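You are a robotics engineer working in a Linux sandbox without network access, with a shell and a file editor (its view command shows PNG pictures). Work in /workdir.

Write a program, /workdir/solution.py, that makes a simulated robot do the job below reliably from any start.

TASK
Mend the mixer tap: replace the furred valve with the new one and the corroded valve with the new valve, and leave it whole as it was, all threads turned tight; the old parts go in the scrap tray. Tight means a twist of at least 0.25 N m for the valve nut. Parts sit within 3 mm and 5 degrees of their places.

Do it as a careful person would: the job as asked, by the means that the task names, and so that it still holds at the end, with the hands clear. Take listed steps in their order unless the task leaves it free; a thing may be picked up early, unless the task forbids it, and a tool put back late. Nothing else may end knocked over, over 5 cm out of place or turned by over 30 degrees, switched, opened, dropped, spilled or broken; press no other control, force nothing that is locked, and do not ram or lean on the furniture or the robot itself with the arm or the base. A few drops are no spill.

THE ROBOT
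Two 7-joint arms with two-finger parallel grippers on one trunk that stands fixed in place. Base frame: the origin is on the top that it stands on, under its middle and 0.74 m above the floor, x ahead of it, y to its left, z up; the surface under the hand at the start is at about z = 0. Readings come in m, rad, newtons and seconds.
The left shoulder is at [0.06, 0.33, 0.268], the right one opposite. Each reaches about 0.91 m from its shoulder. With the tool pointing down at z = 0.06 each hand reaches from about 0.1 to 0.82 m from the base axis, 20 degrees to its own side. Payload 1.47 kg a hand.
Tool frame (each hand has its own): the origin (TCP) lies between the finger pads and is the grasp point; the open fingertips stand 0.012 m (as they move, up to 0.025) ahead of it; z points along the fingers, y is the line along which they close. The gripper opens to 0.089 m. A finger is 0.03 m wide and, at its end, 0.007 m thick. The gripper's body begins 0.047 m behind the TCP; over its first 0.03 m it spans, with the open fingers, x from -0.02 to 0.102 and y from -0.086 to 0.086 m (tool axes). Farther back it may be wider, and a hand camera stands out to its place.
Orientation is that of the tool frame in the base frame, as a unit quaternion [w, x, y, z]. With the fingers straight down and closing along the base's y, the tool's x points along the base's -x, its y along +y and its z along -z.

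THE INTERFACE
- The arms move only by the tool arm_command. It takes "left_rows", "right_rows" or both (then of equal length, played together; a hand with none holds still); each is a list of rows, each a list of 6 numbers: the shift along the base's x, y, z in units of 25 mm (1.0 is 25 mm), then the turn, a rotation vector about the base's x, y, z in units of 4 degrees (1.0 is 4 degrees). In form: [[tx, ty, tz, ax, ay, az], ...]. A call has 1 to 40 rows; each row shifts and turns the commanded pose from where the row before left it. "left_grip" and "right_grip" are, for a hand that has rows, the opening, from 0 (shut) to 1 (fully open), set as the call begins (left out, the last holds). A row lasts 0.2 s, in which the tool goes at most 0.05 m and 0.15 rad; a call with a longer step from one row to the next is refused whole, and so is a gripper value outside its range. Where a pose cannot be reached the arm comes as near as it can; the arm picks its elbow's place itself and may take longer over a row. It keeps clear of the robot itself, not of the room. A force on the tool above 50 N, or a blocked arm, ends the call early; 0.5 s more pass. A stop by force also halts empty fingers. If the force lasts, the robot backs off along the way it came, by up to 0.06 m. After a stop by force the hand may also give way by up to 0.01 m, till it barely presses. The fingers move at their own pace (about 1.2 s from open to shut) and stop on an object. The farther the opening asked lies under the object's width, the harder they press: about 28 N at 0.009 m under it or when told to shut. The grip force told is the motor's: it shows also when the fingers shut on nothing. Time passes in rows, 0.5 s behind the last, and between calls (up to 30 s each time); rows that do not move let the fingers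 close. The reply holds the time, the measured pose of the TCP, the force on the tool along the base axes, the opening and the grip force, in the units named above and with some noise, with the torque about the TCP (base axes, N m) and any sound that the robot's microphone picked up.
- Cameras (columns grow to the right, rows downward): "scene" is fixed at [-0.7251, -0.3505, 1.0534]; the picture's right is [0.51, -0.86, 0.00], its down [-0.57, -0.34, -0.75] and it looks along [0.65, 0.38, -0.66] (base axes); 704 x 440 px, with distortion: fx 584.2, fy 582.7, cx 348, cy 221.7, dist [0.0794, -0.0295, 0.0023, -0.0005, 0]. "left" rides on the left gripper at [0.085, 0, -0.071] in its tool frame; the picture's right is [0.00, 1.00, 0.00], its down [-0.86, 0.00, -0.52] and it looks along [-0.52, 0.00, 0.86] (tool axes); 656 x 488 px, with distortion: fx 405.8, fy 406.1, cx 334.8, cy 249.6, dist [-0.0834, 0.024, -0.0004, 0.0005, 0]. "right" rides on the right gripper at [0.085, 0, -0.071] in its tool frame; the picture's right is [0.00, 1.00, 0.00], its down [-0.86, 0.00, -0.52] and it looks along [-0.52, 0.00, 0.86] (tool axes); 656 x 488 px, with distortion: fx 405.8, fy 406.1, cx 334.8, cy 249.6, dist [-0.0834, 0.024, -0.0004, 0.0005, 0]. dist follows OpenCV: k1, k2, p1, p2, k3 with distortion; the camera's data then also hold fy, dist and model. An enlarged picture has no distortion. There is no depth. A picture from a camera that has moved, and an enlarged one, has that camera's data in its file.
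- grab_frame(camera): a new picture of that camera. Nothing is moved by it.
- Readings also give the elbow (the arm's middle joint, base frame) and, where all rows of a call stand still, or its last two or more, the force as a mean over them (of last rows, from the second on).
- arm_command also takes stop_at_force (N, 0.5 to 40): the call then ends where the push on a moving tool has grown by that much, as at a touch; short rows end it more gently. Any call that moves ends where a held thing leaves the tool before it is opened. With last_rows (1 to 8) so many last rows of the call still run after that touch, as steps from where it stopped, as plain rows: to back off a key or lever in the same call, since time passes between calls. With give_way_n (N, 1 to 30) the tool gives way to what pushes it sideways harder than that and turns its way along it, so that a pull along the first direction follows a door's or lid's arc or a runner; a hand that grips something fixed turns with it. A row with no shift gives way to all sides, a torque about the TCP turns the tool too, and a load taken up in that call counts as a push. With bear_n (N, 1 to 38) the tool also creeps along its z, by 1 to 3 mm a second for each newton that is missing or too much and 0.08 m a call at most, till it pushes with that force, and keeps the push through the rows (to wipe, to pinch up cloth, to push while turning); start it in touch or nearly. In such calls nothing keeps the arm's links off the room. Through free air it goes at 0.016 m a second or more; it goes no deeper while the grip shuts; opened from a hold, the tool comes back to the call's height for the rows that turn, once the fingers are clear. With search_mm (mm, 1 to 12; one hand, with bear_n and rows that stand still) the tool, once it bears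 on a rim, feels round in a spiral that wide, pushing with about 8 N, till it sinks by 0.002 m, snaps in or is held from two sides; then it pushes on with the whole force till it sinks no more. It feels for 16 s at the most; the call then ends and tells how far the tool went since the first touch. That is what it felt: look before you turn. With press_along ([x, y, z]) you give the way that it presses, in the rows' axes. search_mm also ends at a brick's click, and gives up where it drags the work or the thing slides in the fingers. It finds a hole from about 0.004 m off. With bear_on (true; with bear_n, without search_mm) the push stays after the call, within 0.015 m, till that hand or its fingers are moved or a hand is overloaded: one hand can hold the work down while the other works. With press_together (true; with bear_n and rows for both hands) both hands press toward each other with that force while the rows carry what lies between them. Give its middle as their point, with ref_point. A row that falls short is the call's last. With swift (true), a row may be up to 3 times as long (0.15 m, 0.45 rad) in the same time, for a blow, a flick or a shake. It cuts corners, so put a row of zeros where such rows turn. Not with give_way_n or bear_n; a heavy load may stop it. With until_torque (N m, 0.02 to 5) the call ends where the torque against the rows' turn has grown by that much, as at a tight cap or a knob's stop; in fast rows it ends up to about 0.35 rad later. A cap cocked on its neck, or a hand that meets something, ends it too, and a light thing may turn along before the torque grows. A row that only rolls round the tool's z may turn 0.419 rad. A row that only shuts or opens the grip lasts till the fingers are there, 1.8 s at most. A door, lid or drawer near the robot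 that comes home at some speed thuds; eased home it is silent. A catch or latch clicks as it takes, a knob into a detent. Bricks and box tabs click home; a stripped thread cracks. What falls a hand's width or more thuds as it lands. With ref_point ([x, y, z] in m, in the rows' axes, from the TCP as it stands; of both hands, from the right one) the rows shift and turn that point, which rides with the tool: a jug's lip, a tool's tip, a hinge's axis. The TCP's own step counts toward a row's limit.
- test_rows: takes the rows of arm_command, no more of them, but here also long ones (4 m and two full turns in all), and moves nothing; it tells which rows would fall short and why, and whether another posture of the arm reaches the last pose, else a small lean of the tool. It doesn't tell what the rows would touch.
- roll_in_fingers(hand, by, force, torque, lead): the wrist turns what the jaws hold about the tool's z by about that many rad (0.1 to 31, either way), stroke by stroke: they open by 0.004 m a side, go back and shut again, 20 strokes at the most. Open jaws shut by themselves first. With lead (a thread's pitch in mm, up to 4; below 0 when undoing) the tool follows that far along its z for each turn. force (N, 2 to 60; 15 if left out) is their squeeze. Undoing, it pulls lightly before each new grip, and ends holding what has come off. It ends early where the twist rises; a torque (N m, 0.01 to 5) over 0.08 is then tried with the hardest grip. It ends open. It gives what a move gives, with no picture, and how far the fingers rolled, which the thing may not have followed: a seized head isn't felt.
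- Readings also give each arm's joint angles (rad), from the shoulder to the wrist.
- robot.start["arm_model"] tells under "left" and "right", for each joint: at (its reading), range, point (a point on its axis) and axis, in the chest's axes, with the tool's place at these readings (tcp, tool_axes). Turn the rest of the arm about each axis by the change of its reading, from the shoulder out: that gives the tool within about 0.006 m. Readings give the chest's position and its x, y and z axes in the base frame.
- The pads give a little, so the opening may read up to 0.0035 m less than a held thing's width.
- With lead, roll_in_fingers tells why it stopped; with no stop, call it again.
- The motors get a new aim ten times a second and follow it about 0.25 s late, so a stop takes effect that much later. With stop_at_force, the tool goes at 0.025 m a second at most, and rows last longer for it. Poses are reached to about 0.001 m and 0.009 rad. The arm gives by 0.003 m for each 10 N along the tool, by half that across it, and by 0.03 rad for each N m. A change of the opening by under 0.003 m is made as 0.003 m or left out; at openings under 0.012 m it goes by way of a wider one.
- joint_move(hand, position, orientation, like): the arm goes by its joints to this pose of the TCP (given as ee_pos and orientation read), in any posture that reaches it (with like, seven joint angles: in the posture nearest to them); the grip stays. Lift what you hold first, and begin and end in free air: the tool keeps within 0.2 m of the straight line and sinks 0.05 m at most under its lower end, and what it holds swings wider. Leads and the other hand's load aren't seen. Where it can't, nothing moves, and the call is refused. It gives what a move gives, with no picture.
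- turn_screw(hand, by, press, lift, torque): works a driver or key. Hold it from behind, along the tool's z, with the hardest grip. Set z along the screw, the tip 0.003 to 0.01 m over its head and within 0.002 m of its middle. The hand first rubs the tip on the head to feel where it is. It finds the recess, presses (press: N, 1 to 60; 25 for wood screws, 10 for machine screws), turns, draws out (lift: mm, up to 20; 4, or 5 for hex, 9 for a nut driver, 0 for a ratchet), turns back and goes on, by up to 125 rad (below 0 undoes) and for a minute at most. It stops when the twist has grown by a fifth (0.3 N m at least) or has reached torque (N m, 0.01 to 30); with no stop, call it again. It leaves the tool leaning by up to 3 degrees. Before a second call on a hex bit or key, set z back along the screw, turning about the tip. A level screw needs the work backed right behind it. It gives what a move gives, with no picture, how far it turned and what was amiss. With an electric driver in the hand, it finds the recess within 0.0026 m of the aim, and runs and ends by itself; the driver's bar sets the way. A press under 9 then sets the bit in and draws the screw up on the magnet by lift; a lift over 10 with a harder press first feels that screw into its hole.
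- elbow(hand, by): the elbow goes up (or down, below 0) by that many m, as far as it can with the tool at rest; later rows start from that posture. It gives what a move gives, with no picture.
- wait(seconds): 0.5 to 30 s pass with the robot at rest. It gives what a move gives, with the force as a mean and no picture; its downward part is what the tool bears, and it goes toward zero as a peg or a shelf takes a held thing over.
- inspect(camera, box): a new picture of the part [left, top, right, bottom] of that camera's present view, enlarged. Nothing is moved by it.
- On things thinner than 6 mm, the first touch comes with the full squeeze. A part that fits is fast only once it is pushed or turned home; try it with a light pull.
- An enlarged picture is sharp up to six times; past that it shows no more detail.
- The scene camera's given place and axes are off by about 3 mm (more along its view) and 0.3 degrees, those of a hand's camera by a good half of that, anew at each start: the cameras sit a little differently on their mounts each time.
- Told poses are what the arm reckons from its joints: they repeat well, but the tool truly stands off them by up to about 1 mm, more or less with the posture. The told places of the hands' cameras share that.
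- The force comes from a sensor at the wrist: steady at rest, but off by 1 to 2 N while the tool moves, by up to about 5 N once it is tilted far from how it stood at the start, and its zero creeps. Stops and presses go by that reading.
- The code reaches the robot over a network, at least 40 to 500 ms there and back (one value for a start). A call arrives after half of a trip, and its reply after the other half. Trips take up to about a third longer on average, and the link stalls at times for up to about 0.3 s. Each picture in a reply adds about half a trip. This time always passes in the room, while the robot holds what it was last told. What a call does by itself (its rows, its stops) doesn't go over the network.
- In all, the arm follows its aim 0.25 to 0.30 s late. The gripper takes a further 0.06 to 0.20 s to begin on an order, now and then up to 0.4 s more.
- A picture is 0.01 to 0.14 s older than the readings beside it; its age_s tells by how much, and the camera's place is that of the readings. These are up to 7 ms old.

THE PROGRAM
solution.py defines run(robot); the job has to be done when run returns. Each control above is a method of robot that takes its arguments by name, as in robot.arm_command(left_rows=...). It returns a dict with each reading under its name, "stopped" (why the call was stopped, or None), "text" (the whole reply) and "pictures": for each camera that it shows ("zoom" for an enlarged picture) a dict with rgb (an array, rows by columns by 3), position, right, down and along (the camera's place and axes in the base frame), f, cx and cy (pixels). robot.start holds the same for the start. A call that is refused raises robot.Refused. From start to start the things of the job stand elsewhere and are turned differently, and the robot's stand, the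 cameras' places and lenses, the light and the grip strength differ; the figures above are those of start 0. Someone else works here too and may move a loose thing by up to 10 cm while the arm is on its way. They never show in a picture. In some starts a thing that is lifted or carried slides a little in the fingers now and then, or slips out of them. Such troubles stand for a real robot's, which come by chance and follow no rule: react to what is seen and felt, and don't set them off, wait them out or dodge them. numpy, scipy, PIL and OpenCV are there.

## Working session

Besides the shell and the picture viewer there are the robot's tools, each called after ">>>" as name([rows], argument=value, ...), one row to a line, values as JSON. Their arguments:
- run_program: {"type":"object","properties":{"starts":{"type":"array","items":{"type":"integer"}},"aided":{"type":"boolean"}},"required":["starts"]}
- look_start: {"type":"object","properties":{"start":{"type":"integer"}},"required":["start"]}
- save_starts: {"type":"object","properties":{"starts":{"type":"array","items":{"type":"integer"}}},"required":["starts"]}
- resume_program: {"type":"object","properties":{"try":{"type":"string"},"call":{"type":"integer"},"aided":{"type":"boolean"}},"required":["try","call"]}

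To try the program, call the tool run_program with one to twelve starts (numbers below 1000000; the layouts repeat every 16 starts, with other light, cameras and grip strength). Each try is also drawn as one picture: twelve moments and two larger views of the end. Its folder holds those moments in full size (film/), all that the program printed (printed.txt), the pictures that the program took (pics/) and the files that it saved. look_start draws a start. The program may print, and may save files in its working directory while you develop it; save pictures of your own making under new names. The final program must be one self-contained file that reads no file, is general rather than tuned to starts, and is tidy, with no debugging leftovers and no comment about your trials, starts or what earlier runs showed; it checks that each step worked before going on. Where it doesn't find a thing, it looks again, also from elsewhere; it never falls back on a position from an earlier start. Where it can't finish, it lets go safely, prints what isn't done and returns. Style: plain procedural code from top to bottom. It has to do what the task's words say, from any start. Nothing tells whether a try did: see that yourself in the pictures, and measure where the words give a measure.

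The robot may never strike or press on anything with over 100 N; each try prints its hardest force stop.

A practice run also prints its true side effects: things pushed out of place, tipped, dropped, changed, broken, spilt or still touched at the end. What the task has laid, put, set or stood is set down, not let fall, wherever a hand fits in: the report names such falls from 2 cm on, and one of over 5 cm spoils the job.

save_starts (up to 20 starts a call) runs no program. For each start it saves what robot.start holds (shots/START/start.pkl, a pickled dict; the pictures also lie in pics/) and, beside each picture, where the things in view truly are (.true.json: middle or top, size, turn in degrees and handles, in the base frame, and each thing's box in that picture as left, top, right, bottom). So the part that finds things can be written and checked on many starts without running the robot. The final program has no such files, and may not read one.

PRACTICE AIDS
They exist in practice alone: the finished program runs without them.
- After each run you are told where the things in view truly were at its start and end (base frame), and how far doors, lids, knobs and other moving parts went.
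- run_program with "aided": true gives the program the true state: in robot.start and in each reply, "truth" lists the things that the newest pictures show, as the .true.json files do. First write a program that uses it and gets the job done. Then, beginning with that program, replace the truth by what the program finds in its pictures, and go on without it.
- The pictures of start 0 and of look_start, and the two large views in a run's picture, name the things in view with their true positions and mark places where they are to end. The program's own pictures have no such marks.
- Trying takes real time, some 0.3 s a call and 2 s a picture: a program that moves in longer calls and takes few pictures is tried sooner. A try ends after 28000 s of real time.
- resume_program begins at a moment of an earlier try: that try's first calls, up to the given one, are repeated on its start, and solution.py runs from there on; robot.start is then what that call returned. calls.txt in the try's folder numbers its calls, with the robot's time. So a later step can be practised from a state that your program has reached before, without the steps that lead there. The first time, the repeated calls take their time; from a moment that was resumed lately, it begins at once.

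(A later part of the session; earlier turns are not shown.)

```bash
cd /workdir && wc -l src/* && cat src/10_head.py && cat src/20_motion.py
```

```text
   77 src/10_head.py
  472 src/20_motion.py
  294 src/30_vision.py
  722 src/40_task.py
 1565 total
"""Replace both valves of a mixer tap with a two-armed robot.

Each column is stripped (head, shroud, nut, old valve), given a new valve and built up again.
A tool pose is [x, y, z, yaw, pitch]: yaw is the bearing of the camera's side of the hand, and
pitch leans the fingers from straight down toward that side. The tap's own axes are u, from the
hot column to the cold one, and w, along the spout.
"""
from itertools import islice

import cv2
import numpy as np
from scipy import ndimage
from scipy.spatial.transform import Rotation

UP = np.array([0.0, 0.0, 1.0])
STILL = [0.0] * 6

# The robot.
HANDS = ('left', 'right')
OTHER = {'left': 'right', 'right': 'left'}
SHOULDER = {'left': np.array([0.06, 0.33, 0.268]), 'right': np.array([0.06, -0.33, 0.268])}
UPPER_ARM, UPPER_ARM_SKEW = 0.2977, 0.1773
FOREARM, FOREARM_SKEW = 0.3512, 0.2225
WRIST_OFFSET, WRIST_TO_TCP = 0.076, 0.2468
FULL_OPENING = 0.089
MAX_TWIST = np.radians(160)
PITCHES = np.radians([0, 15, -15, 28, -28, 40, -35, 55, 68])
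RELEASE_PITCHES = np.radians([-36, 63])
CAMERA = np.array([0.085, 0.0, -0.071])
CAMERA_LEAN = np.radians(31)
HOVER, CRUISE, REST_HEIGHT = 0.075, 0.14, 0.38
NO_WAY = 1e4
PAD_MIDDLE, PAD_HALF = 0.013, np.array([0.015, 0.0, 0.012])

# The tap, and the bench round it.
COLUMN_PITCH = 0.18
CAP_RADIUS, CAP_HEIGHT = 0.0112, 0.166
THREAD_PITCH = 0.0015
THREAD_TURNS = 3.0
TIGHT, TIGHT_ENOUGH = 0.34, 0.27
BOARD_SIZE = np.array([0.3, 0.09, 0.065])
NECK_RADIUS, NECK_HEIGHT = 0.02, 0.116
SPOUT = np.array([[0.0, 0.09], [0.0, 0.14], [0.02, 0.152], [0.145, 0.177], [0.168, 0.15]])
BENCH_U, BENCH_W = (-0.68, 0.68), (-0.3, 0.5)
WALL_U, WALL_W = 0.78, 0.54
TRAY_SIZE = np.array([0.13, 0.1, 0.028])
TRAY_FLOOR = 0.004

# The parts. shape: cylinders (radius, from, to) along the axis. holds: where the jaws can take it, the
# best first, as (width, how far from the foot the pads begin). seat, entry, clear: the foot's height
# on the column when the part is home, when it first meets the column, and when it is free of it.
KINDS = {
    'head': dict(shape=[(0.0213, 0, 0.026), (CAP_RADIUS, 0.0325, 0.0325)],
                 holds=[(0.0435, 0.004)], seat=0.1335, entry=0.154, clear=0.175),
    'shroud': dict(shape=[(0.0235, 0, 0.018), (0.0215, 0, 0), (0.0215, 0.0305, 0.0305), (0.0048, 0.0305, 0.0305)],
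                   holds=[(0.047, 0.004)], seat=0.102, entry=0.127, clear=0.175),
    'nut': dict(shape=[(0.019, 0, 0.0155), (0.015, 0, 0), (0.0085, 0.0155, 0.0155)],
                holds=[(0.0385, 0.004)], seat=0.1037, entry=0.118, clear=0.175),
    'valve': dict(shape=[(0.012, 0, 0.026), (0.008, 0.026, 0.042), (0.004, 0.042, 0.066)],
                  holds=[(0.016, 0.029), (0.008, 0.046), (0.024, 0.004)], seat=0.088, entry=0.114, clear=0.14),
}
GOOD_FIT = {'head': 0.8, 'shroud': 0.4, 'nut': 0.4, 'valve': 0.4}

# The map of what else stands on the bench.
MAP_CORNER, MAP_CELL, MAP_SHAPE = np.array([-0.4, -1.0, 0.0]), 0.01, (160, 200, 45)
TALLEST = 0.28

# What the program knows: the robot, its last readings, the tap's axes, the parts and the room.
WORLD = {}


class Trouble(Exception):
    """A step cannot be finished."""


class Lost(Trouble):
    """A part is not where it should be."""


# ---------------------------------------------------------------- geometry

def unit(v):
    return v / np.maximum(np.linalg.norm(v, axis=-1, keepdims=True), 1e-9)


def wrap(angle):
    return (angle + np.pi) % (2 * np.pi) - np.pi


def bearing(v):
    return np.arctan2(v[..., 1], v[..., 0])


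def heading(angle):
    return np.stack([np.cos(angle), np.sin(angle), np.zeros_like(angle)], -1)


def apart(a, b):
    """The level distance between points."""
    return np.linalg.norm(a[..., :2] - b[..., :2], axis=-1)


def grid(reach, step):
    """Level offsets that fill a square."""
    steps = np.arange(-round(reach / step), round(reach / step) + 1) * step
    return np.stack(np.meshgrid(steps, steps, [0]), -1).reshape(-1, 3)


def tool_axes(poses):
    """Rotation matrices whose columns are the tool's x, y and z."""
    side, pitch = heading(poses[..., 3]), poses[..., 4:5]
    x = np.cos(pitch) * side + np.sin(pitch) * UP
    z = np.sin(pitch) * side - np.cos(pitch) * UP
    return np.stack([x, np.cross(z, x), z], -1)


def shifted(poses, shift):
    return np.concatenate([poses[..., :3] + shift, poses[..., 3:]], -1)


def backed(poses, distance):
    return shifted(poses, -distance * tool_axes(poses)[..., 2])


def tap_point(u, w, z=0.0):
    """Tap coordinates to the base frame."""
    along = heading(WORLD['tap_yaw'])
    u, w, z = (np.asarray(v, float)[..., None] for v in (u, w, z))
    return WORLD['tap_origin'] + u * along + w * np.cross(UP, along) + z * UP


def tap_coordinates(points):
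    along = heading(WORLD['tap_yaw'])[:2]
    d = points[..., :2] - WORLD['tap_origin'][:2]
    return d @ along, d @ [-along[1], along[0]]


def on_bench(points, margin=0.0):
    u, w = tap_coordinates(points)
    return ((u > BENCH_U[0] + margin) & (u < BENCH_U[1] - margin)
            & (w > BENCH_W[0] + margin) & (w < BENCH_W[1] - margin))


def length(kind):
    return KINDS[kind]['shape'][-1][2]


def girth(kind):
    return KINDS[kind]['shape'][0][0]


def standing(kind, foot, **more):
    """An upright part. Its place is 'tap', 'loose' (fallen onto the column), 'bench', 'tray', 'hand' or 'lost'."""
    return {'kind': kind, 'foot': foot, 'axis': UP, 'place': 'bench', 'yaw': None, **more}


def middle(part):
    return part['foot'] + part['axis'] * length(part['kind']) / 2


def is_upright(part):
    return part['axis'][2] > 0.99


def base(part):
    """The point under a part's middle, at the height of what it rests on."""
    sideways = np.hypot(*part['axis'][:2])
    low = min(z * part['axis'][2] - radius * sideways for radius, *ends in KINDS[part['kind']]['shape'] for z in ends)
    return np.r_[middle(part)[:2], part['foot'][2] + low]


# ---------------------------------------------------------------- reach and clearance

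def angle_about(axis, a, b):
    return np.arctan2((np.cross(a, b) * axis).sum(-1), (a * b).sum(-1))


def posture(hand, poses):
    """The arm with its elbow upright: joint angles, elbow, wrist, forearm direction and the reach left over."""
    axes = tool_axes(poses)
    along = axes[..., 2]
    flange = poses[:, :3] - WRIST_TO_TCP * along - SHOULDER[hand]
    pivot = unit(np.cross(UP, flange))
    for _ in range(8):
        out = unit(np.cross(along, pivot))
        wrist = flange - WRIST_OFFSET * out
        radial = heading(bearing(wrist))
        side = np.cross(UP, radial)
        span = np.linalg.norm(wrist, axis=1)
        rise = np.arctan2(wrist[:, 2], (wrist * radial).sum(1))
        rise += np.arccos(np.clip((UPPER_ARM ** 2 + span ** 2 - FOREARM ** 2) / (2 * UPPER_ARM * span), -1, 1))
        elbow = UPPER_ARM * (np.cos(rise)[:, None] * radial + np.sin(rise)[:, None] * UP)
        slope = np.arctan2((wrist - elbow)[:, 2], ((wrist - elbow) * radial).sum(1)) - FOREARM_SKEW
        fore = np.cos(slope)[:, None] * radial + np.sin(slope)[:, None] * UP
        bend = np.cross(fore, along) + 1e-3 * side
        pivot = unit(pivot + unit(bend * np.sign((bend * side).sum(1, keepdims=True))))
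    joints = np.column_stack([bearing(wrist), np.pi / 2 - UPPER_ARM_SKEW - rise, 0 * rise,
                              (rise + UPPER_ARM_SKEW - slope) % (2 * np.pi), angle_about(fore, side, pivot),
                              angle_about(pivot, fore, along), angle_about(along, out, axes[..., 0])])
    joints[:, ::2] *= 1 if hand == 'right' else -1
    slack = np.minimum.reduce([span - 0.143, 0.647 - span, (wrist * heading(bearing(flange))).sum(1) - 0.05,
                               0.1 * (1.4 - np.abs(joints[:, 4])), 0.1 * (2.9 - np.abs(joints[:, 0]))])
    return joints, elbow + SHOULDER[hand], wrist + SHOULDER[hand], fore, slack


def hand_balls(opening):
    """Balls (x, y, z, radius) in tool axes that cover the gripper and its camera."""
    tip, y = np.interp(opening, [0.04, 0.07, FULL_OPENING], [0.025, 0.019, 0.012]), opening / 2
    half = np.array([(-0.01, y + 0.003, tip - 0.005, 0.005), (0.01, y + 0.003, tip - 0.005, 0.005),
                     (-0.008, y + 0.005, tip - 0.018, 0.007), (0.008, y + 0.005, tip - 0.018, 0.007),
                     (0, y + 0.008, tip - 0.037, 0.015), (0, y + 0.022, tip - 0.062, 0.019),
                     (0, 0.028, -0.09, 0.033), (0.091, 0.008, -0.081, 0.026)])
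    body = [(0.06, 0, -0.125, 0.022), (0, 0, -0.135, 0.048), (0, 0, -0.19, 0.046), (0, 0, -0.245, 0.05)]
    return np.vstack([half, half * [1, -1, 1, 1], body])


def robot_balls(hand, poses, opening, extra=()):
    """Centres and radii of balls that cover the hand and the arm at each pose, the shoulder last."""
    local = np.vstack([np.reshape(extra, (-1, 4)), hand_balls(opening)])
    _, elbow, wrist, fore, slack = posture(hand, poses)
    inward = np.cross(UP, heading(bearing(wrist - SHOULDER[hand]))) * (1 if hand == 'right' else -1)
    upper = elbow - SHOULDER[hand]
    arm = [wrist - back * fore for back in (0, 0.09, 0.18, 0.27)]
    arm += [elbow - back * upper + aside * inward for back, aside in
            ((0, 0.04), (0, -0.04), (0.3, 0.03), (0.6, 0.07), (0.8, 0.08), (1, 0.08), (1, -0.01))]
    centres = poses[:, None, :3] + local[:, :3] @ tool_axes(poses).transpose(0, 2, 1)
    return np.concatenate([centres, np.stack(arm, 1)], 1), np.r_[local[:, 3], [0.055] * len(arm)], slack


def ball_gap(points, centres, radii):
    square = (points ** 2).sum(-1)[..., None] - 2 * points @ centres.T + (centres ** 2).sum(1)
    return (np.sqrt(np.maximum(square, 0)) - radii).min(-1)


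def prism_gap(points, prisms):
    """Distance to standing prisms (x, y, yaw, half length, half width, corner radius, height)."""
    x, y, yaw, half_length, half_width, radius, height = np.array(prisms, float).T
    dx, dy = points[..., 0, None] - x, points[..., 1, None] - y
    a = np.maximum(np.abs(dx * np.cos(yaw) + dy * np.sin(yaw)) - half_length, 0)
    b = np.maximum(np.abs(dy * np.cos(yaw) - dx * np.sin(yaw)) - half_width, 0)
    aside, above = np.hypot(a, b) - radius, points[..., 2, None] - height
    return (np.hypot(np.maximum(aside, 0), np.maximum(above, 0)) + np.minimum(np.maximum(aside, above), 0)).min(-1)


def known_prisms(spare=None):
    """The robot's feet, the tap, the tray and the parts, but for the part or column that is at `spare`."""
    prisms = [(0, 0, 0, 0, 0, 0.05, 0.06), (-0.02, 0, 0, 0.1, 0.035, 0, 0.1)]
    for x, y, _ in SHOULDER.values():
        prisms += [(x, y, 0, 0, 0, 0.055, 0.32), (x, y, 0, 0, 0, 0.064, 0.015), (x - 0.07, y, 0, 0.03, 0.025, 0, 0.05)]
    posts = [(*middle(part)[:2], bearing(part['axis']), np.hypot(*part['axis'][:2]) * length(part['kind']) / 3, 0,
              girth(part['kind']) + 0.002, 2 * middle(part)[2] - base(part)[2])
             for part in WORLD['parts'] if part['place'] not in ('hand', 'lost')]
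    if 'tap_origin' in WORLD:
        tap = (*WORLD['tap_origin'][:2], WORLD['tap_yaw'])
        prisms += [(*tap, *BOARD_SIZE[:2] / 2, 0, BOARD_SIZE[2]), (*tap, 0.18, 0.045, 0, 0.015),
                   (*tap, COLUMN_PITCH / 2, 0, 0.022, 0.092)]
        posts += [(*tap_point(u, 0)[:2], 0, 0, 0, NECK_RADIUS, NECK_HEIGHT if WORLD['parts'] else CAP_HEIGHT)
                  for u in (-COLUMN_PITCH / 2, COLUMN_PITCH / 2)]
    if 'tray' in WORLD:
        centre, yaw = WORLD['tray']
        for turn, (out, half) in zip(np.arange(4) * np.pi / 2, [TRAY_SIZE[:2] / 2, TRAY_SIZE[1::-1] / 2] * 2):
            prisms.append((*(centre + out * heading(yaw + turn))[:2], yaw + turn, 0, half, 0.002, TRAY_SIZE[2]))
    return prisms + [post for post in posts if spare is None or apart(np.array(post), spare) > 0.015]


def room_gap(points, spare=None):
    """Distance to the walls, the trunk and all that stands on the bench."""
    trunk = np.vstack([np.linspace([0, 0, 0.09], [-0.155, 0, 0.7], 20), [-0.1, 0, 0.8]])
    gaps = [prism_gap(points, known_prisms(spare)), ball_gap(points, trunk, np.r_[[0.025] * 20, 0.11])]
    if 'tap_origin' in WORLD:
        spout = np.concatenate([np.linspace(a, b, 8) for a, b in zip(SPOUT, SPOUT[1:])])
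        u, w = tap_coordinates(points)
        gaps += [ball_gap(points, tap_point(0, spout[:, 0], spout[:, 1]), 0.013), WALL_U - u, WALL_W - w]
    if 'clutter' in WORLD:
        cells = np.moveaxis((points - MAP_CORNER) / MAP_CELL, -1, 0)
        gaps.append(ndimage.map_coordinates(WORLD['clutter'], cells, order=1, mode='nearest'))
    else:
        gaps.append(points[..., 2] - TALLEST)
    return np.minimum.reduce(gaps)


def clearances(hand, poses, opening, extra=(), spare=None, mind_other=False):
    """For each pose, the room round each ball of the robot and the reach that is left.

    The robot keeps its arms apart by itself, so the other arm's balls are allowed some overlap.
    """
    centres, radii, slack = robot_balls(hand, poses, opening, extra)
    centres, radii = centres[:, :-4], radii[:-4]
    gaps = room_gap(centres, spare) - radii
    gaps = np.minimum(gaps, np.where(radii > 0.018, centres[..., 2] - radii + 0.005, 1))
    others, their_radii = [SHOULDER[OTHER[hand]] + np.outer([0, 0.06, 0.12], UP)], 0.07
    if mind_other:
        others, their_radii, _ = robot_balls(OTHER[hand], here(OTHER[hand])[None], 0.07)
    gaps = np.minimum(gaps, 0.018 + (ball_gap(centres, others[0], their_radii) - radii) / 2)
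    return np.column_stack([gaps, slack])


def cramp(gaps, least=0.003):
    """How cramped each pose is: 0 in the open, 1 for each ball that touches, inf where it won't do."""
    return np.where(gaps.min(-1) < least, np.inf, (np.maximum(1 - gaps / 0.04, 0) ** 2).sum(-1))


def twist(hand, poses):
    return wrap(poses[..., 3] - bearing(poses[..., :3] - SHOULDER[hand]))


# ---------------------------------------------------------------- moving

def call(name, **arguments):
    reply = getattr(WORLD['robot'], name)(**arguments)
    WORLD['now'].update({key: value for key, value in reply.items() if key.startswith(HANDS)})
    return reply


def reading(hand, name):
    return np.array(WORLD['now'][hand + '_' + name])


def orientation(hand):
    return Rotation.from_quat(np.roll(reading(hand, 'orientation'), -1))


def here(hand):
    _, y, z = orientation(hand).as_matrix().T
    side = np.cross(UP, y)
    return np.r_[reading(hand, 'ee_pos'), bearing(side), np.arctan2(z @ side, -z[2])]


def row(shift, turn=(0, 0, 0)):
    return (np.asarray(shift) / 0.025).tolist() + (np.degrees(turn) / 4).tolist()


def rows_through(hand, poses):
    """The rows that lead from the measured pose through these poses."""
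    places = np.vstack([reading(hand, 'ee_pos'), poses[:, :3]])
    turns = Rotation.concatenate([orientation(hand), Rotation.from_matrix(tool_axes(poses))])
    return [row(s, t) for s, t in zip(np.diff(places, axis=0), (turns[1:] * turns[:-1].inv()).as_rotvec())]


def check_hold(hand, reply):
    """When what the hand held is gone, draw the hand back and raise Lost."""
    part = WORLD['held'].get(hand)
    if part and ('left the tool' in reply['text'] or reading(hand, 'opening') < 0.004):
        del WORLD['held'][hand]
        part.update(place='lost', foot=here(hand)[:3] * [1, 1, 0], axis=UP)
        set_jaws(hand, jaw_gap(part['kind']))
        straight(hand, shifted(here(hand), np.clip(0.22 - here(hand)[2], 0, 0.08) * UP))
        raise Lost('the %s slipped out of the fingers' % part['name'])


def play(hand, rows, opening=None, **options):
    """Run rows until they are through or a call is stopped."""
    if opening is not None:
        options[hand + '_grip'] = min(1.0, opening / FULL_OPENING)
    for first in range(0, len(rows), 40):
        reply = call('arm_command', **{hand + '_rows': rows[first:first + 40]}, **options)
        check_hold(hand, reply)
        if reply['stopped']:
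            break
    return reply


def jaw_gap(kind):
    return 2 * girth(kind) + 0.015


def set_jaws(hand, opening):
    play(hand, [STILL], opening)
    return float(reading(hand, 'opening'))


def straight(hand, goal, step=0.03, **options):
    start = here(hand)
    change = np.r_[goal[:3] - start[:3], wrap(goal[3] - start[3]), goal[4] - start[4]]
    count = int(max(np.linalg.norm(change[:3]) / step, np.linalg.norm(change[3:]) / 0.12)) + 1
    return play(hand, rows_through(hand, start + np.linspace(0, change, count + 1)[1:]), **options)


def settle(hand, goal):
    """Take out what is left of the level error."""
    for _ in range(3):
        if apart(here(hand), goal) < 0.0006:
            break
        play(hand, [row((goal - here(hand))[:3] * [0.5, 0.5, 0])])


def to_polar(hand, pose):
    d = pose[:3] - SHOULDER[hand]
    return np.array([bearing(d), np.hypot(d[0], d[1]), pose[2], twist(hand, pose), pose[4]])


def from_polar(hand, polar):
    places = SHOULDER[hand] * [1, 1, 0] + polar[:, 1:2] * heading(polar[:, 0]) + polar[:, 2:3] * UP
    return np.column_stack([places, polar[:, 0] + polar[:, 3], polar[:, 4]])


def polar_path(hand, corners):
    """Poses, one a row, along corners (bearing, radius, height, twist, pitch) about the arm's foot."""
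    chain = [corners[:1]]
    for a, b in zip(corners, corners[1:]):
        d = b - a
        count = max(np.linalg.norm([d[0] * max(a[1], b[1]), d[1], d[2]]) / 0.035,
                    np.hypot(d[0] + d[3], d[4]) / 0.125, abs(d[3]) / 0.2)
        if count > 1e-6:
            chain.append(np.linspace(a, b, int(count) + 2)[1:])
    return from_polar(hand, np.vstack(chain))


def load_balls(hand):
    """Balls in tool axes that cover what the hand holds."""
    part = WORLD['held'].get(hand)
    if not part:
        return ()
    radius = girth(part['kind'])
    return [(*(part['grasp'] + z * part['lean']), radius) for z in (radius / 2, length(part['kind']) - radius / 2)]


def route_cost(hand, corners, opening, hop, mind_other):
    """The cost of a route, NO_WAY or more where it is not clear, and its legs: up, round the arm's foot, and down."""
    legs = [polar_path(hand, corners[some]) for some in (slice(0, 3), slice(2, 4), slice(3, 6))]
    poses = np.vstack(legs)
    gaps = clearances(hand, poses, opening, load_balls(hand), mind_other=mind_other)
    to_ends = np.linalg.norm(poses[:, None, :3] - poses[[0, -1], :3], axis=2)
    least = np.minimum(0.008, (gaps[[0, -1]] - 0.003 + 0.05 * to_ends[..., None]).min(1))
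    if not hop:
        least[len(legs[0]) - 1:len(poses) - len(legs[2]) + 1, :-1] = 0.015 + 0.02 * abs(reading(hand, 'joint angles')[2])
    lacking = np.maximum(least - gaps, 0).sum()
    cost = len(poses) + 5 * cramp(gaps, -1).sum() + 10 * poses[:, 2].max() + NO_WAY * ((lacking > 0) + 10 * lacking)
    return cost, [poses] if hop else legs


def plain_routes(hand, a, b):
    """Corners of routes between two polar poses that go round the arm's foot at one height and radius."""
    for height in (CRUISE, 0.17, 0.22, 0.28, 0.35, 0.42, max(a[2], b[2], CRUISE)):
        for radius in (a[1], b[1], 0.3, 0.45, 0.6):
            corners = np.array([a, a, a, b, b, b])
            corners[1:5, 2] = max(a[2], height), height, height, max(b[2], height)
            corners[2:4, 1], corners[2:4, 4] = radius, 0
            for i in (1, 4):
                while corners[i, 1] > radius and posture(hand, from_polar(hand, corners[i:i + 1]))[4][0] < 0.005:
                    corners[i, 1] -= 0.01
            yield corners


def route(hand, goal, opening, retry, mind_other):
    """The legs of a clear way to the goal, or None. A short way is all rows; a long one swings by the joints."""
    a, b = to_polar(hand, here(hand)), to_polar(hand, goal)
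    joints = reading(hand, 'joint angles')
    wrist_joint = joints[6] * (1 if hand == 'left' else -1)
    a[3] = wrist_joint + wrap(a[3] - wrist_joint)
    hop = abs(joints[2]) + 0.5 * abs(a[0] - b[0]) < (0.15 if retry else 0.5)
    tried = list(plain_routes(hand, a, b))
    if hop:
        tried += [corners[[0, 1, 1, 4, 4, 5]] for corners in tried[::5]]
    if np.linalg.norm(here(hand)[:3] - goal[:3]) < 0.03 and (hop or not retry):
        tried, hop = tried + [np.array([a, a, a, b, b, b])], True
    plans = [(*route_cost(hand, corners, opening, hop, mind_other), corners) for corners in tried]
    cost, legs, best = min(plans, key=lambda plan: plan[0])
    for count in range(600):
        if cost < NO_WAY and count >= 60 * retry:
            break
        corners = best.copy()
        change = WORLD['dice'].normal(0, [0.15, 0.05, 0.05, 0.5, 0.25], (4, 5))
        corners[1:5] += change * (WORLD['dice'].random((4, 5)) < 0.2)
        corners[1:5] = np.clip(corners[1:5], [-2.8, 0.15, 0.06, -MAX_TWIST, -0.7], [2.8, 0.85, 0.5, MAX_TWIST, 1.2])
        corners[2:4, 2] = np.maximum(corners[2:4, 2], CRUISE)
        if not hop:
            corners[3, 1:3], corners[2:4, 4] = corners[2, 1:3], 0
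        plan = (*route_cost(hand, corners, opening, hop, mind_other), corners)
        if plan[0] < cost:
            cost, legs, best = plan
    return legs if cost < NO_WAY else None


def in_reach(hand, poses):
    """Ask the robot whether it can follow these poses."""
    some = np.unique(np.linspace(0, len(poses) - 1, 40).round().astype(int))
    return 'fall short' not in call('test_rows', **{hand + '_rows': rows_through(hand, poses[some])})['text']


def swing(hand, goal):
    """Go by the joints, which also sets the elbow upright again."""
    quaternion = np.roll(Rotation.from_matrix(tool_axes(goal)).as_quat(), 1)
    reply = call('joint_move', hand=hand, position=goal[:3].tolist(), orientation=quaternion.tolist(),
                 like=np.clip(posture(hand, goal[None])[0][0], -3.04, 3.04).tolist())
    check_hold(hand, reply)
    return reply


def follow(hand, legs, opening=None):
    """Take a route. False, with the hand in free air, where it proves out of reach."""
    for index, leg in enumerate(legs):
        last = index == len(legs) - 1
        if index == 1:
            steps = int(abs(np.unwrap(bearing(leg[:, :3] - SHOULDER[hand]))[[0, -1]] @ [1, -1]) / 1.0) + 1
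            try:
                replies = [swing(hand, leg[(len(leg) - 1) * (step + 1) // steps]) for step in range(steps)]
            except WORLD['robot'].Refused:
                return False
        elif len(leg) > 1 or last:
            if not in_reach(hand, leg):
                return False
            moves = np.r_[True, np.abs(np.diff(leg, axis=0)).max(1) > 1e-6]
            replies = [play(hand, rows_through(hand, leg[moves]) + [STILL] * last, opening)]
        else:
            continue
        if any(reply['stopped'] for reply in replies):
            raise Trouble('the %s arm was stopped on its way' % hand)
    return np.linalg.norm(here(hand)[:3] - legs[-1][-1, :3]) < 0.01


def rests(hand):
    """Poses high over the bench, from ahead round to behind the arm's own side."""
    outward, turned = 1 if hand == 'left' else -1, np.clip(twist(hand, here(hand)), -2, 2)
    return from_polar(hand, np.array([(outward * angle, radius, REST_HEIGHT, turned, 0) for radius in (0.34, 0.47, 0.6)
                                      for angle in np.radians(np.arange(-45, 151, 15))]))


def make_room(hand, path, berth):
    """Send the other arm to a place of rest where it gives this path a berth."""
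    idle = OTHER[hand]
    busy, busy_radii, _ = robot_balls(hand, path[::-2], 0.07)
    places = np.vstack([here(idle), rests(idle)])
    centres, radii, _ = robot_balls(idle, places, 0.07)
    gaps = ball_gap(centres, busy.reshape(-1, 3), np.tile(busy_radii, len(busy))) - radii
    cost = (np.maximum(1 - gaps / berth, 0) ** 2).sum(1) + 30 * np.maximum(0.025 - gaps, 0).sum(1)
    cost[0] += 5 * (places[0, 2] < 0.3)
    cost[1:] += 0.15 + 0.1 * apart(places[1:], places[0]) + cramp(clearances(idle, places[1:], 0.07) / 2, 0.006)
    for index in np.argsort(cost)[:5]:
        if index == 0:
            return
        for retry in range(2):
            legs = route(idle, places[index], float(reading(idle, 'opening')), retry, True)
            if legs and follow(idle, legs):
                return


def travel(hand, goal, opening=None, then=()):
    """Go to a pose by a clear way. False where it, or the poses to be gone through next, cannot be reached."""
    corners = np.vstack([goal, *then])
    onward = np.vstack([goal] + [np.linspace(a, b, 12) for a, b in zip(corners, corners[1:])])
    for retry, berth in enumerate((0.12, 0.25, 0.25)):
        legs = route(hand, goal, max(opening or 0, float(reading(hand, 'opening'))), retry, retry > 1)
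        if legs is None:
            break
        make_room(hand, np.vstack([*legs, onward]), berth)
        if follow(hand, legs, opening) and (len(then) == 0 or in_reach(hand, onward)):
            return True
    return False
```

```bash
cd /workdir && cat src/30_vision.py
```

```text
# ---------------------------------------------------------------- pictures

def snap(hand):
    """A picture from this hand, with the camera's place corrected."""
    picture = call('grab_frame', camera=hand)['pictures'][hand]
    return prepared(picture, orientation(hand).apply(WORLD['camera_error'][hand]))


def prepared(picture, error=0.0):
    picture = dict(picture, **{key: np.array(picture[key], float) for key in ('position', 'right', 'down', 'along')})
    picture['position'] -= error
    picture['rgb'] = picture['rgb'].astype(np.float32)
    return picture


def project(picture, points):
    d = points - picture['position']
    depth = np.maximum(d @ picture['along'], 1e-3)
    x, y = d @ picture['right'] / depth, d @ picture['down'] / depth
    k1, k2, p1, p2, k3 = picture.get('dist', [0] * 5)
    r = np.minimum(x * x + y * y, 2)
    gain = 1 + r * (k1 + r * (k2 + r * k3))
    x, y = x * gain + 2 * p1 * x * y + p2 * (r + 2 * x * x), y * gain + p1 * (r + 2 * y * y) + 2 * p2 * x * y
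    return np.stack([picture['cx'] + picture['f'] * x, picture['cy'] + picture.get('fy', picture['f']) * y], -1)


def on_plane(picture, pixels, height):
    """Where the rays through these pixels meet a level plane."""
    lens = np.array([[picture['f'], 0, picture['cx']], [0, picture.get('fy', picture['f']), picture['cy']], [0, 0, 1]])
    flat = cv2.undistortPoints(np.float64(pixels).reshape(-1, 1, 2), lens, np.float64(picture.get('dist', [0] * 5)))
    rays = picture['along'] + flat[:, 0] @ [picture['right'], picture['down']]
    return picture['position'] + rays * (height - picture['position'][2]) / np.minimum(rays[:, 2:], -0.05)


def sample(image, pixels):
    """The image's values at a table of pixels; 0 outside it."""
    return cv2.remap(np.float32(image), np.float32(np.clip(pixels, -9, 9999)), None, cv2.INTER_LINEAR)


def colour_mask(picture, colour):
    r, g, b = np.moveaxis(cv2.GaussianBlur(picture['rgb'], (0, 0), 1) + 4, -1, 0)
    if colour == 'red':
        return (r - g) - np.abs(g - b) > 0.28 * r + 4
    return (b - r > 0.3 * b + 4) & (b > 0.95 * g)


def wood_mask(picture):
    """The wide stretches of the picture that are as warm in colour as the bench."""
    r, _, b = np.moveaxis(cv2.GaussianBlur(picture['rgb'], (0, 0), 2) + 4, -1, 0)
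    warmth = np.log(r / b)
    labels, _ = ndimage.label(ndimage.binary_opening(warmth > max(0.3, 0.58 * np.percentile(warmth, 80)), iterations=3))
    return (np.bincount(labels.ravel())[labels] > 6000) & (labels > 0)


def bare_reach(picture, points):
    """How far round each point of a table of points the picture shows plain wood."""
    light = np.log(cv2.GaussianBlur(picture['rgb'].mean(2), (0, 0), 1.5) + 15)
    plain = wood_mask(picture) & (np.hypot(*np.gradient(light)) < 0.035) & ~colour_mask(picture, 'red')
    pixels = ndimage.distance_transform_edt(np.pad(plain[1:-1, 1:-1], 1))
    return sample(pixels, project(picture, points)) * ((points - picture['position']) @ picture['along']) / picture['f']


def patches(picture, mask, height):
    """Middle and area of each patch of the mask, taken to lie level at this height."""
    _, _, stats, middles = cv2.connectedComponentsWithStats(mask.astype(np.uint8))
    points = on_plane(picture, np.nan_to_num(middles), height)
    depth = (points - picture['position']) @ picture['along']
    areas = stats[:, 4] * depth ** 3 / (picture['f'] ** 2 * (picture['position'][2] - height))
    return [(point, area) for point, area, count in zip(points[1:], areas[1:], stats[1:, 4]) if count >= 12]


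def in_sight(picture, point):
    """Whether nothing known stands between the camera and this point."""
    return room_gap(np.linspace(picture['position'], point, 60)[:-1], spare=point).min() > 0.001


# ---------------------------------------------------------------- fitting a part's outline

def edge_field(image, blur):
    """Edge strength by direction (the structure tensor), evened out by the contrast nearby."""
    smooth = cv2.GaussianBlur(image, (0, 0), blur)
    gx, gy = (np.atleast_3d(cv2.Sobel(smooth, -1, *order)) / 8 for order in ((1, 0), (0, 1)))
    field = np.dstack([(gx * gx).mean(2), (gx * gy).mean(2), (gy * gy).mean(2)])
    return field / (cv2.GaussianBlur(field[..., 0] + field[..., 2], (0, 0), 3 * blur) + (1.7 / blur) ** 2)[..., None]


def outline(shape, feet, axes, eye):
    """Points and tangents on the rims and sides of a stack of cylinders, and which of them the eye sees."""
    sight = eye - feet
    height = (sight * axes).sum(1, keepdims=True)
    front = unit(sight - height * axes + 1e-7)
    distance = (sight * front).sum(1, keepdims=True)
    spots = []
    for radius, low, high in shape:
        for z in sorted({low, high}):
            spots += [(radius, a, z, 0) for a in np.linspace(0, 2 * np.pi, max(12, int(radius * 2500)), endpoint=False)]
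        spots += [(radius, a, z, 1) for a in (-np.pi / 2, np.pi / 2) for z in np.arange(low + 0.002, high, 0.003)]
    radius, angle, z, side = np.array(spots).T
    angle = angle - side * np.sign(angle) * np.arcsin(np.minimum(radius / distance, 1))
    x, y = radius * np.cos(angle), radius * np.sin(angle)
    dx, dy, dz = distance - x, -y, height - z + 1e-9
    nearest = -(x * dx + y * dy) / (dx * dx + dy * dy)
    seen = np.ones(x.shape, bool)
    for solid, low, high in shape:
        if high > low:
            a, b = (low + 2e-4 - z) / dz, (high - 2e-4 - z) / dz
            first, last = np.maximum(np.minimum(a, b), 0), np.maximum(a, b)
            t = np.clip(nearest, first, last)
            seen &= (last <= first) | (np.hypot(x + t * dx, y + t * dy) > solid - 2e-4)
    frame = np.stack([front, np.cross(axes, front), axes], 1)
    points = feet[:, None] + np.stack([x, y, z + 0 * x], -1) @ frame
    tangents = np.stack([-y / radius * (1 - side), x / radius * (1 - side), side + 0 * x], -1) @ frame
    return points, tangents, seen


def match(picture, field, shape, feet, axes):
    """How well the outline lies on edges of its own direction, for each foot and axis."""
    scores = []
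    for first in range(0, len(feet), 2000):
        some = slice(first, first + 2000)
        points, tangents, seen = outline(shape, feet[some], np.broadcast_to(axes, feet.shape)[some], picture['position'])
        pixels = project(picture, points)
        tx, ty = np.moveaxis(unit(project(picture, points + 1e-4 * tangents) - pixels), -1, 0)
        xx, xy, yy = np.moveaxis(sample(field, pixels), -1, 0)
        across = np.sqrt(np.maximum(ty * ty * xx - 2 * tx * ty * xy + tx * tx * yy, 0))
        along = np.sqrt(np.maximum(tx * tx * xx + 2 * tx * ty * xy + ty * ty * yy, 0))
        scores.append(((across - along) * seen).sum(1) / seen.sum(1))
    return np.concatenate(scores)


def appearance(picture, part):
    """The image and the shape that show a part best: of an upright head, only its coloured cap."""
    r, g, b = np.moveaxis(picture['rgb'], -1, 0)
    if part['kind'] == 'head' and is_upright(part):
        return r - g if part['colour'] == 'red' else b - r, KINDS['head']['shape'][-1:]
    return picture['rgb'], KINDS[part['kind']]['shape']


def fit_place(picture, part, reach):
    """The best foot for a part within reach of its present one, at the same height, and its score."""
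    image, shape = appearance(picture, part)
    foot = part['foot']
    pixel = np.linalg.norm(foot - picture['position']) / picture['f']
    for blur, step in ((2, 2.5), (1, 0.6), (1, 0.1)):
        feet = foot + grid(reach, step * pixel)
        scores = match(picture, edge_field(image, blur), shape, feet, part['axis'])
        foot, reach = feet[scores.argmax()], step * pixel
    return foot, scores.max()


def flat_yaw(picture, head, guess):
    """The bearing, nearest to the guess, of one of a head's eight flats. The corners between them shine."""
    angles = np.linspace(0, 2 * np.pi, 96, endpoint=False)
    ring = head['foot'] + 0.026 * UP + 0.021 * heading(angles)
    shine = np.log(sample(picture['rgb'][..., 2], project(picture, ring)[None])[0] + 20)
    return guess + np.angle(-(shine * np.exp(8j * (angles - guess))).sum()) / 8


# ---------------------------------------------------------------- looking round

def view(point, distance, avoid=(), lean=0.0):
    """A picture of a point from about this lean, by the hand that gets there best, from none of the places `avoid`."""
    options = []
    for hand in HANDS:
        yaws, leans = (a.ravel() for a in np.meshgrid(np.arange(12) * np.pi / 6, np.radians([0, 15, 30, 45])))
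        eyes = point + distance * (np.sin(leans)[:, None] * heading(yaws) + np.cos(leans)[:, None] * UP)
        poses = np.column_stack([eyes, yaws, CAMERA_LEAN - leans])
        poses = shifted(poses, -tool_axes(poses) @ CAMERA)
        sight = room_gap(np.linspace(eyes, eyes * 0.15 + point * 0.85, 16), spare=point).min(0) if 'clutter' in WORLD else 1
        cost = (cramp(clearances(hand, poses, FULL_OPENING), 0.012) + 2 * np.abs(leans - lean) + apart(poses, here(hand))
                + 0.1 * np.abs(twist(hand, poses) - twist(hand, here(hand))) + 3 * (sight < 0.01)
                + np.where(np.abs(twist(hand, poses)) < MAX_TWIST - 0.3, 0, np.inf)
                + sum(2 * (apart(eyes, shoulder) < 0.2) for shoulder in SHOULDER.values())
                + sum(5 * (unit(eyes - point) @ unit(eye - point) > 0.91) for eye in avoid))
        options += [(c, hand, pose) for c, pose in zip(cost, poses) if c < np.inf]
    for _, hand, pose in sorted(options, key=lambda option: option[0])[:6]:
        if travel(hand, pose, None if hand in WORLD['held'] else FULL_OPENING):
            return snap(hand)
    return None


def cap_pair(picture):
    """The roundest red and blue caps that stand a tap's width apart, or None."""
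    caps = {'red': [], 'blue': []}
    for colour, found in caps.items():
        for point, area in patches(picture, colour_mask(picture, colour), CAP_HEIGHT):
            if 0.35 < area / (np.pi * CAP_RADIUS ** 2) < 1.7:
                foot = point - length('head') * UP
                found.append(fit_place(picture, standing('head', foot, colour=colour), 0.005))
    pairs = [(min(a, b), hot, cold) for hot, a in caps['red'] for cold, b in caps['blue']
             if abs(apart(hot, cold) - COLUMN_PITCH) < 0.01]
    score, hot, cold = max(pairs, key=lambda pair: pair[0], default=(0, None, None))
    return (hot, cold) if score > 0.8 else None


def set_tap(hot, cold):
    WORLD['tap_origin'] = (hot + cold) / 2 * [1, 1, 0]
    WORLD['tap_yaw'] = bearing(cold - hot)


def tap_pictures():
    """Pictures to seek the tap in: those of the start, then with the hands turned, then from other places."""
    start = WORLD['robot'].start['pictures']
    yield from (prepared(start[camera]) for camera in HANDS + ('scene',))
    for angle in (0, 1.6, -1.6):
        for hand in HANDS:
            pose = here(hand)
            pose[2:] = max(pose[2], 0.4), pose[3] - twist(hand, pose) + angle, 0
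            if travel(hand, pose):
                yield snap(hand)
    yield from filter(None, (view(np.array([x, y, 0.0]), 0.55) for x in (0.25, 0.55) for y in (0, 0.35, -0.35)))


def find_tap():
    """Find both caps, and see them again from above. Returns that picture."""
    for picture in tap_pictures():
        caps = cap_pair(picture)
        if caps:
            set_tap(*caps)
            above = view(tap_point(0, -0.06), 0.5)
            caps = above and cap_pair(above)
            if caps:
                set_tap(*caps)
                return above
    raise Trouble('the tap was not found')


def map_points():
    return MAP_CORNER + MAP_CELL * np.stack(np.meshgrid(*map(np.arange, MAP_SHAPE[:2]), [0], indexing='ij'), -1)[:, :, 0]


def update_map(pictures):
    """Whatever the camera sees bare wood through is empty; what is left and is large stands in the way."""
    ground = map_points()
    heights = WORLD.setdefault('heights', np.full(MAP_SHAPE[:2], TALLEST))
    for picture in pictures:
        WORLD['bare'] = np.maximum(WORLD.get('bare', 0), bare_reach(picture, ground))
        wood = wood_mask(picture)
        for z in np.arange(0, TALLEST, 0.02):
            heights[(sample(wood, project(picture, ground + z * UP)) > 0.9) & (heights > z)] = z
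    unknown = (tap_coordinates(ground)[1] > BENCH_W[0]) & (prism_gap(ground, known_prisms()) > 0.06)
    large = ndimage.grey_opening(ndimage.grey_closing(heights, 3) * unknown, 7)
    solid = np.arange(MAP_SHAPE[2]) * MAP_CELL < ndimage.grey_dilation(large, 3)[..., None]
    WORLD['clutter'] = ndimage.distance_transform_edt(~solid) * MAP_CELL


def spot_tray(picture):
    """Middle and yaw of the red tray where the picture shows all of it, else None."""
    mask = ndimage.binary_opening(colour_mask(picture, 'red'), iterations=1)
    contours, _ = cv2.findContours(mask.astype(np.uint8), cv2.RETR_EXTERNAL, cv2.CHAIN_APPROX_NONE)
    for contour in sorted(contours, key=len, reverse=True)[:4]:
        rim = on_plane(picture, contour[:, 0], TRAY_SIZE[2] * 0.8)
        centre, size, angle = cv2.minAreaRect(np.float32(rim[:, :2]))
        centre = np.r_[centre, 0.0]
        if np.abs(np.sort(size)[::-1] - TRAY_SIZE[:2] - 0.003).max() < 0.014 and on_bench(centre):
            return centre, np.radians(angle + (90 if size[1] > size[0] else 0))
    return None


def spot_new_valves(picture):
    """Feet of the blue valves that stand on the bench in this picture."""
    feet = []
    for point, area in patches(picture, colour_mask(picture, 'blue'), 0.018):
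        if 1.2e-4 < area < 1.6e-3 and on_bench(point) and in_sight(picture, point + 0.01 * UP):
            foot, score = fit_place(picture, standing('valve', point * [1, 1, 0]), 0.018)
            if score > 0.45:
                feet.append(foot)
    return feet


def spare_valves():
    return [part for part in WORLD['parts'] if part['name'] == 'new valve' and part['place'] != 'tap']


def survey(picture):
    """Look over the bench for the tray, the new valves and what stands in the way."""
    near = [(-0.3, -0.1), (-0.2, 0.2), (0.15, 0.14), (0.3, -0.08)]
    far = [(-0.1, -0.15), (0.15, -0.2), (-0.5, 0.05), (0.5, 0.05), (-0.15, 0.38), (-0.45, 0.3), (-0.5, -0.2), (0.5, -0.2)]
    pictures, eyes = [picture], []
    for places in [near] + [[place] for place in far + near + far]:
        pictures += filter(None, [view(tap_point(u, w), 0.48, eyes[:-8]) for u, w in places])
        eyes += [picture['position'] for picture in pictures]
        for tray in filter(None, map(spot_tray, pictures)):
            WORLD['tray'] = tray
        update_map(pictures)
        for foot in [foot for picture in pictures[::-1] for foot in spot_new_valves(picture)]:
            if all(apart(foot, part['foot']) > 0.03 for part in spare_valves()):
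                WORLD['parts'].append(standing('valve', foot, name='new valve'))
        pictures = []
        if 'tray' in WORLD and len(spare_valves()) >= len(WORLD['columns']):
            return
    raise Trouble('the scrap tray or a new valve was not found')
```

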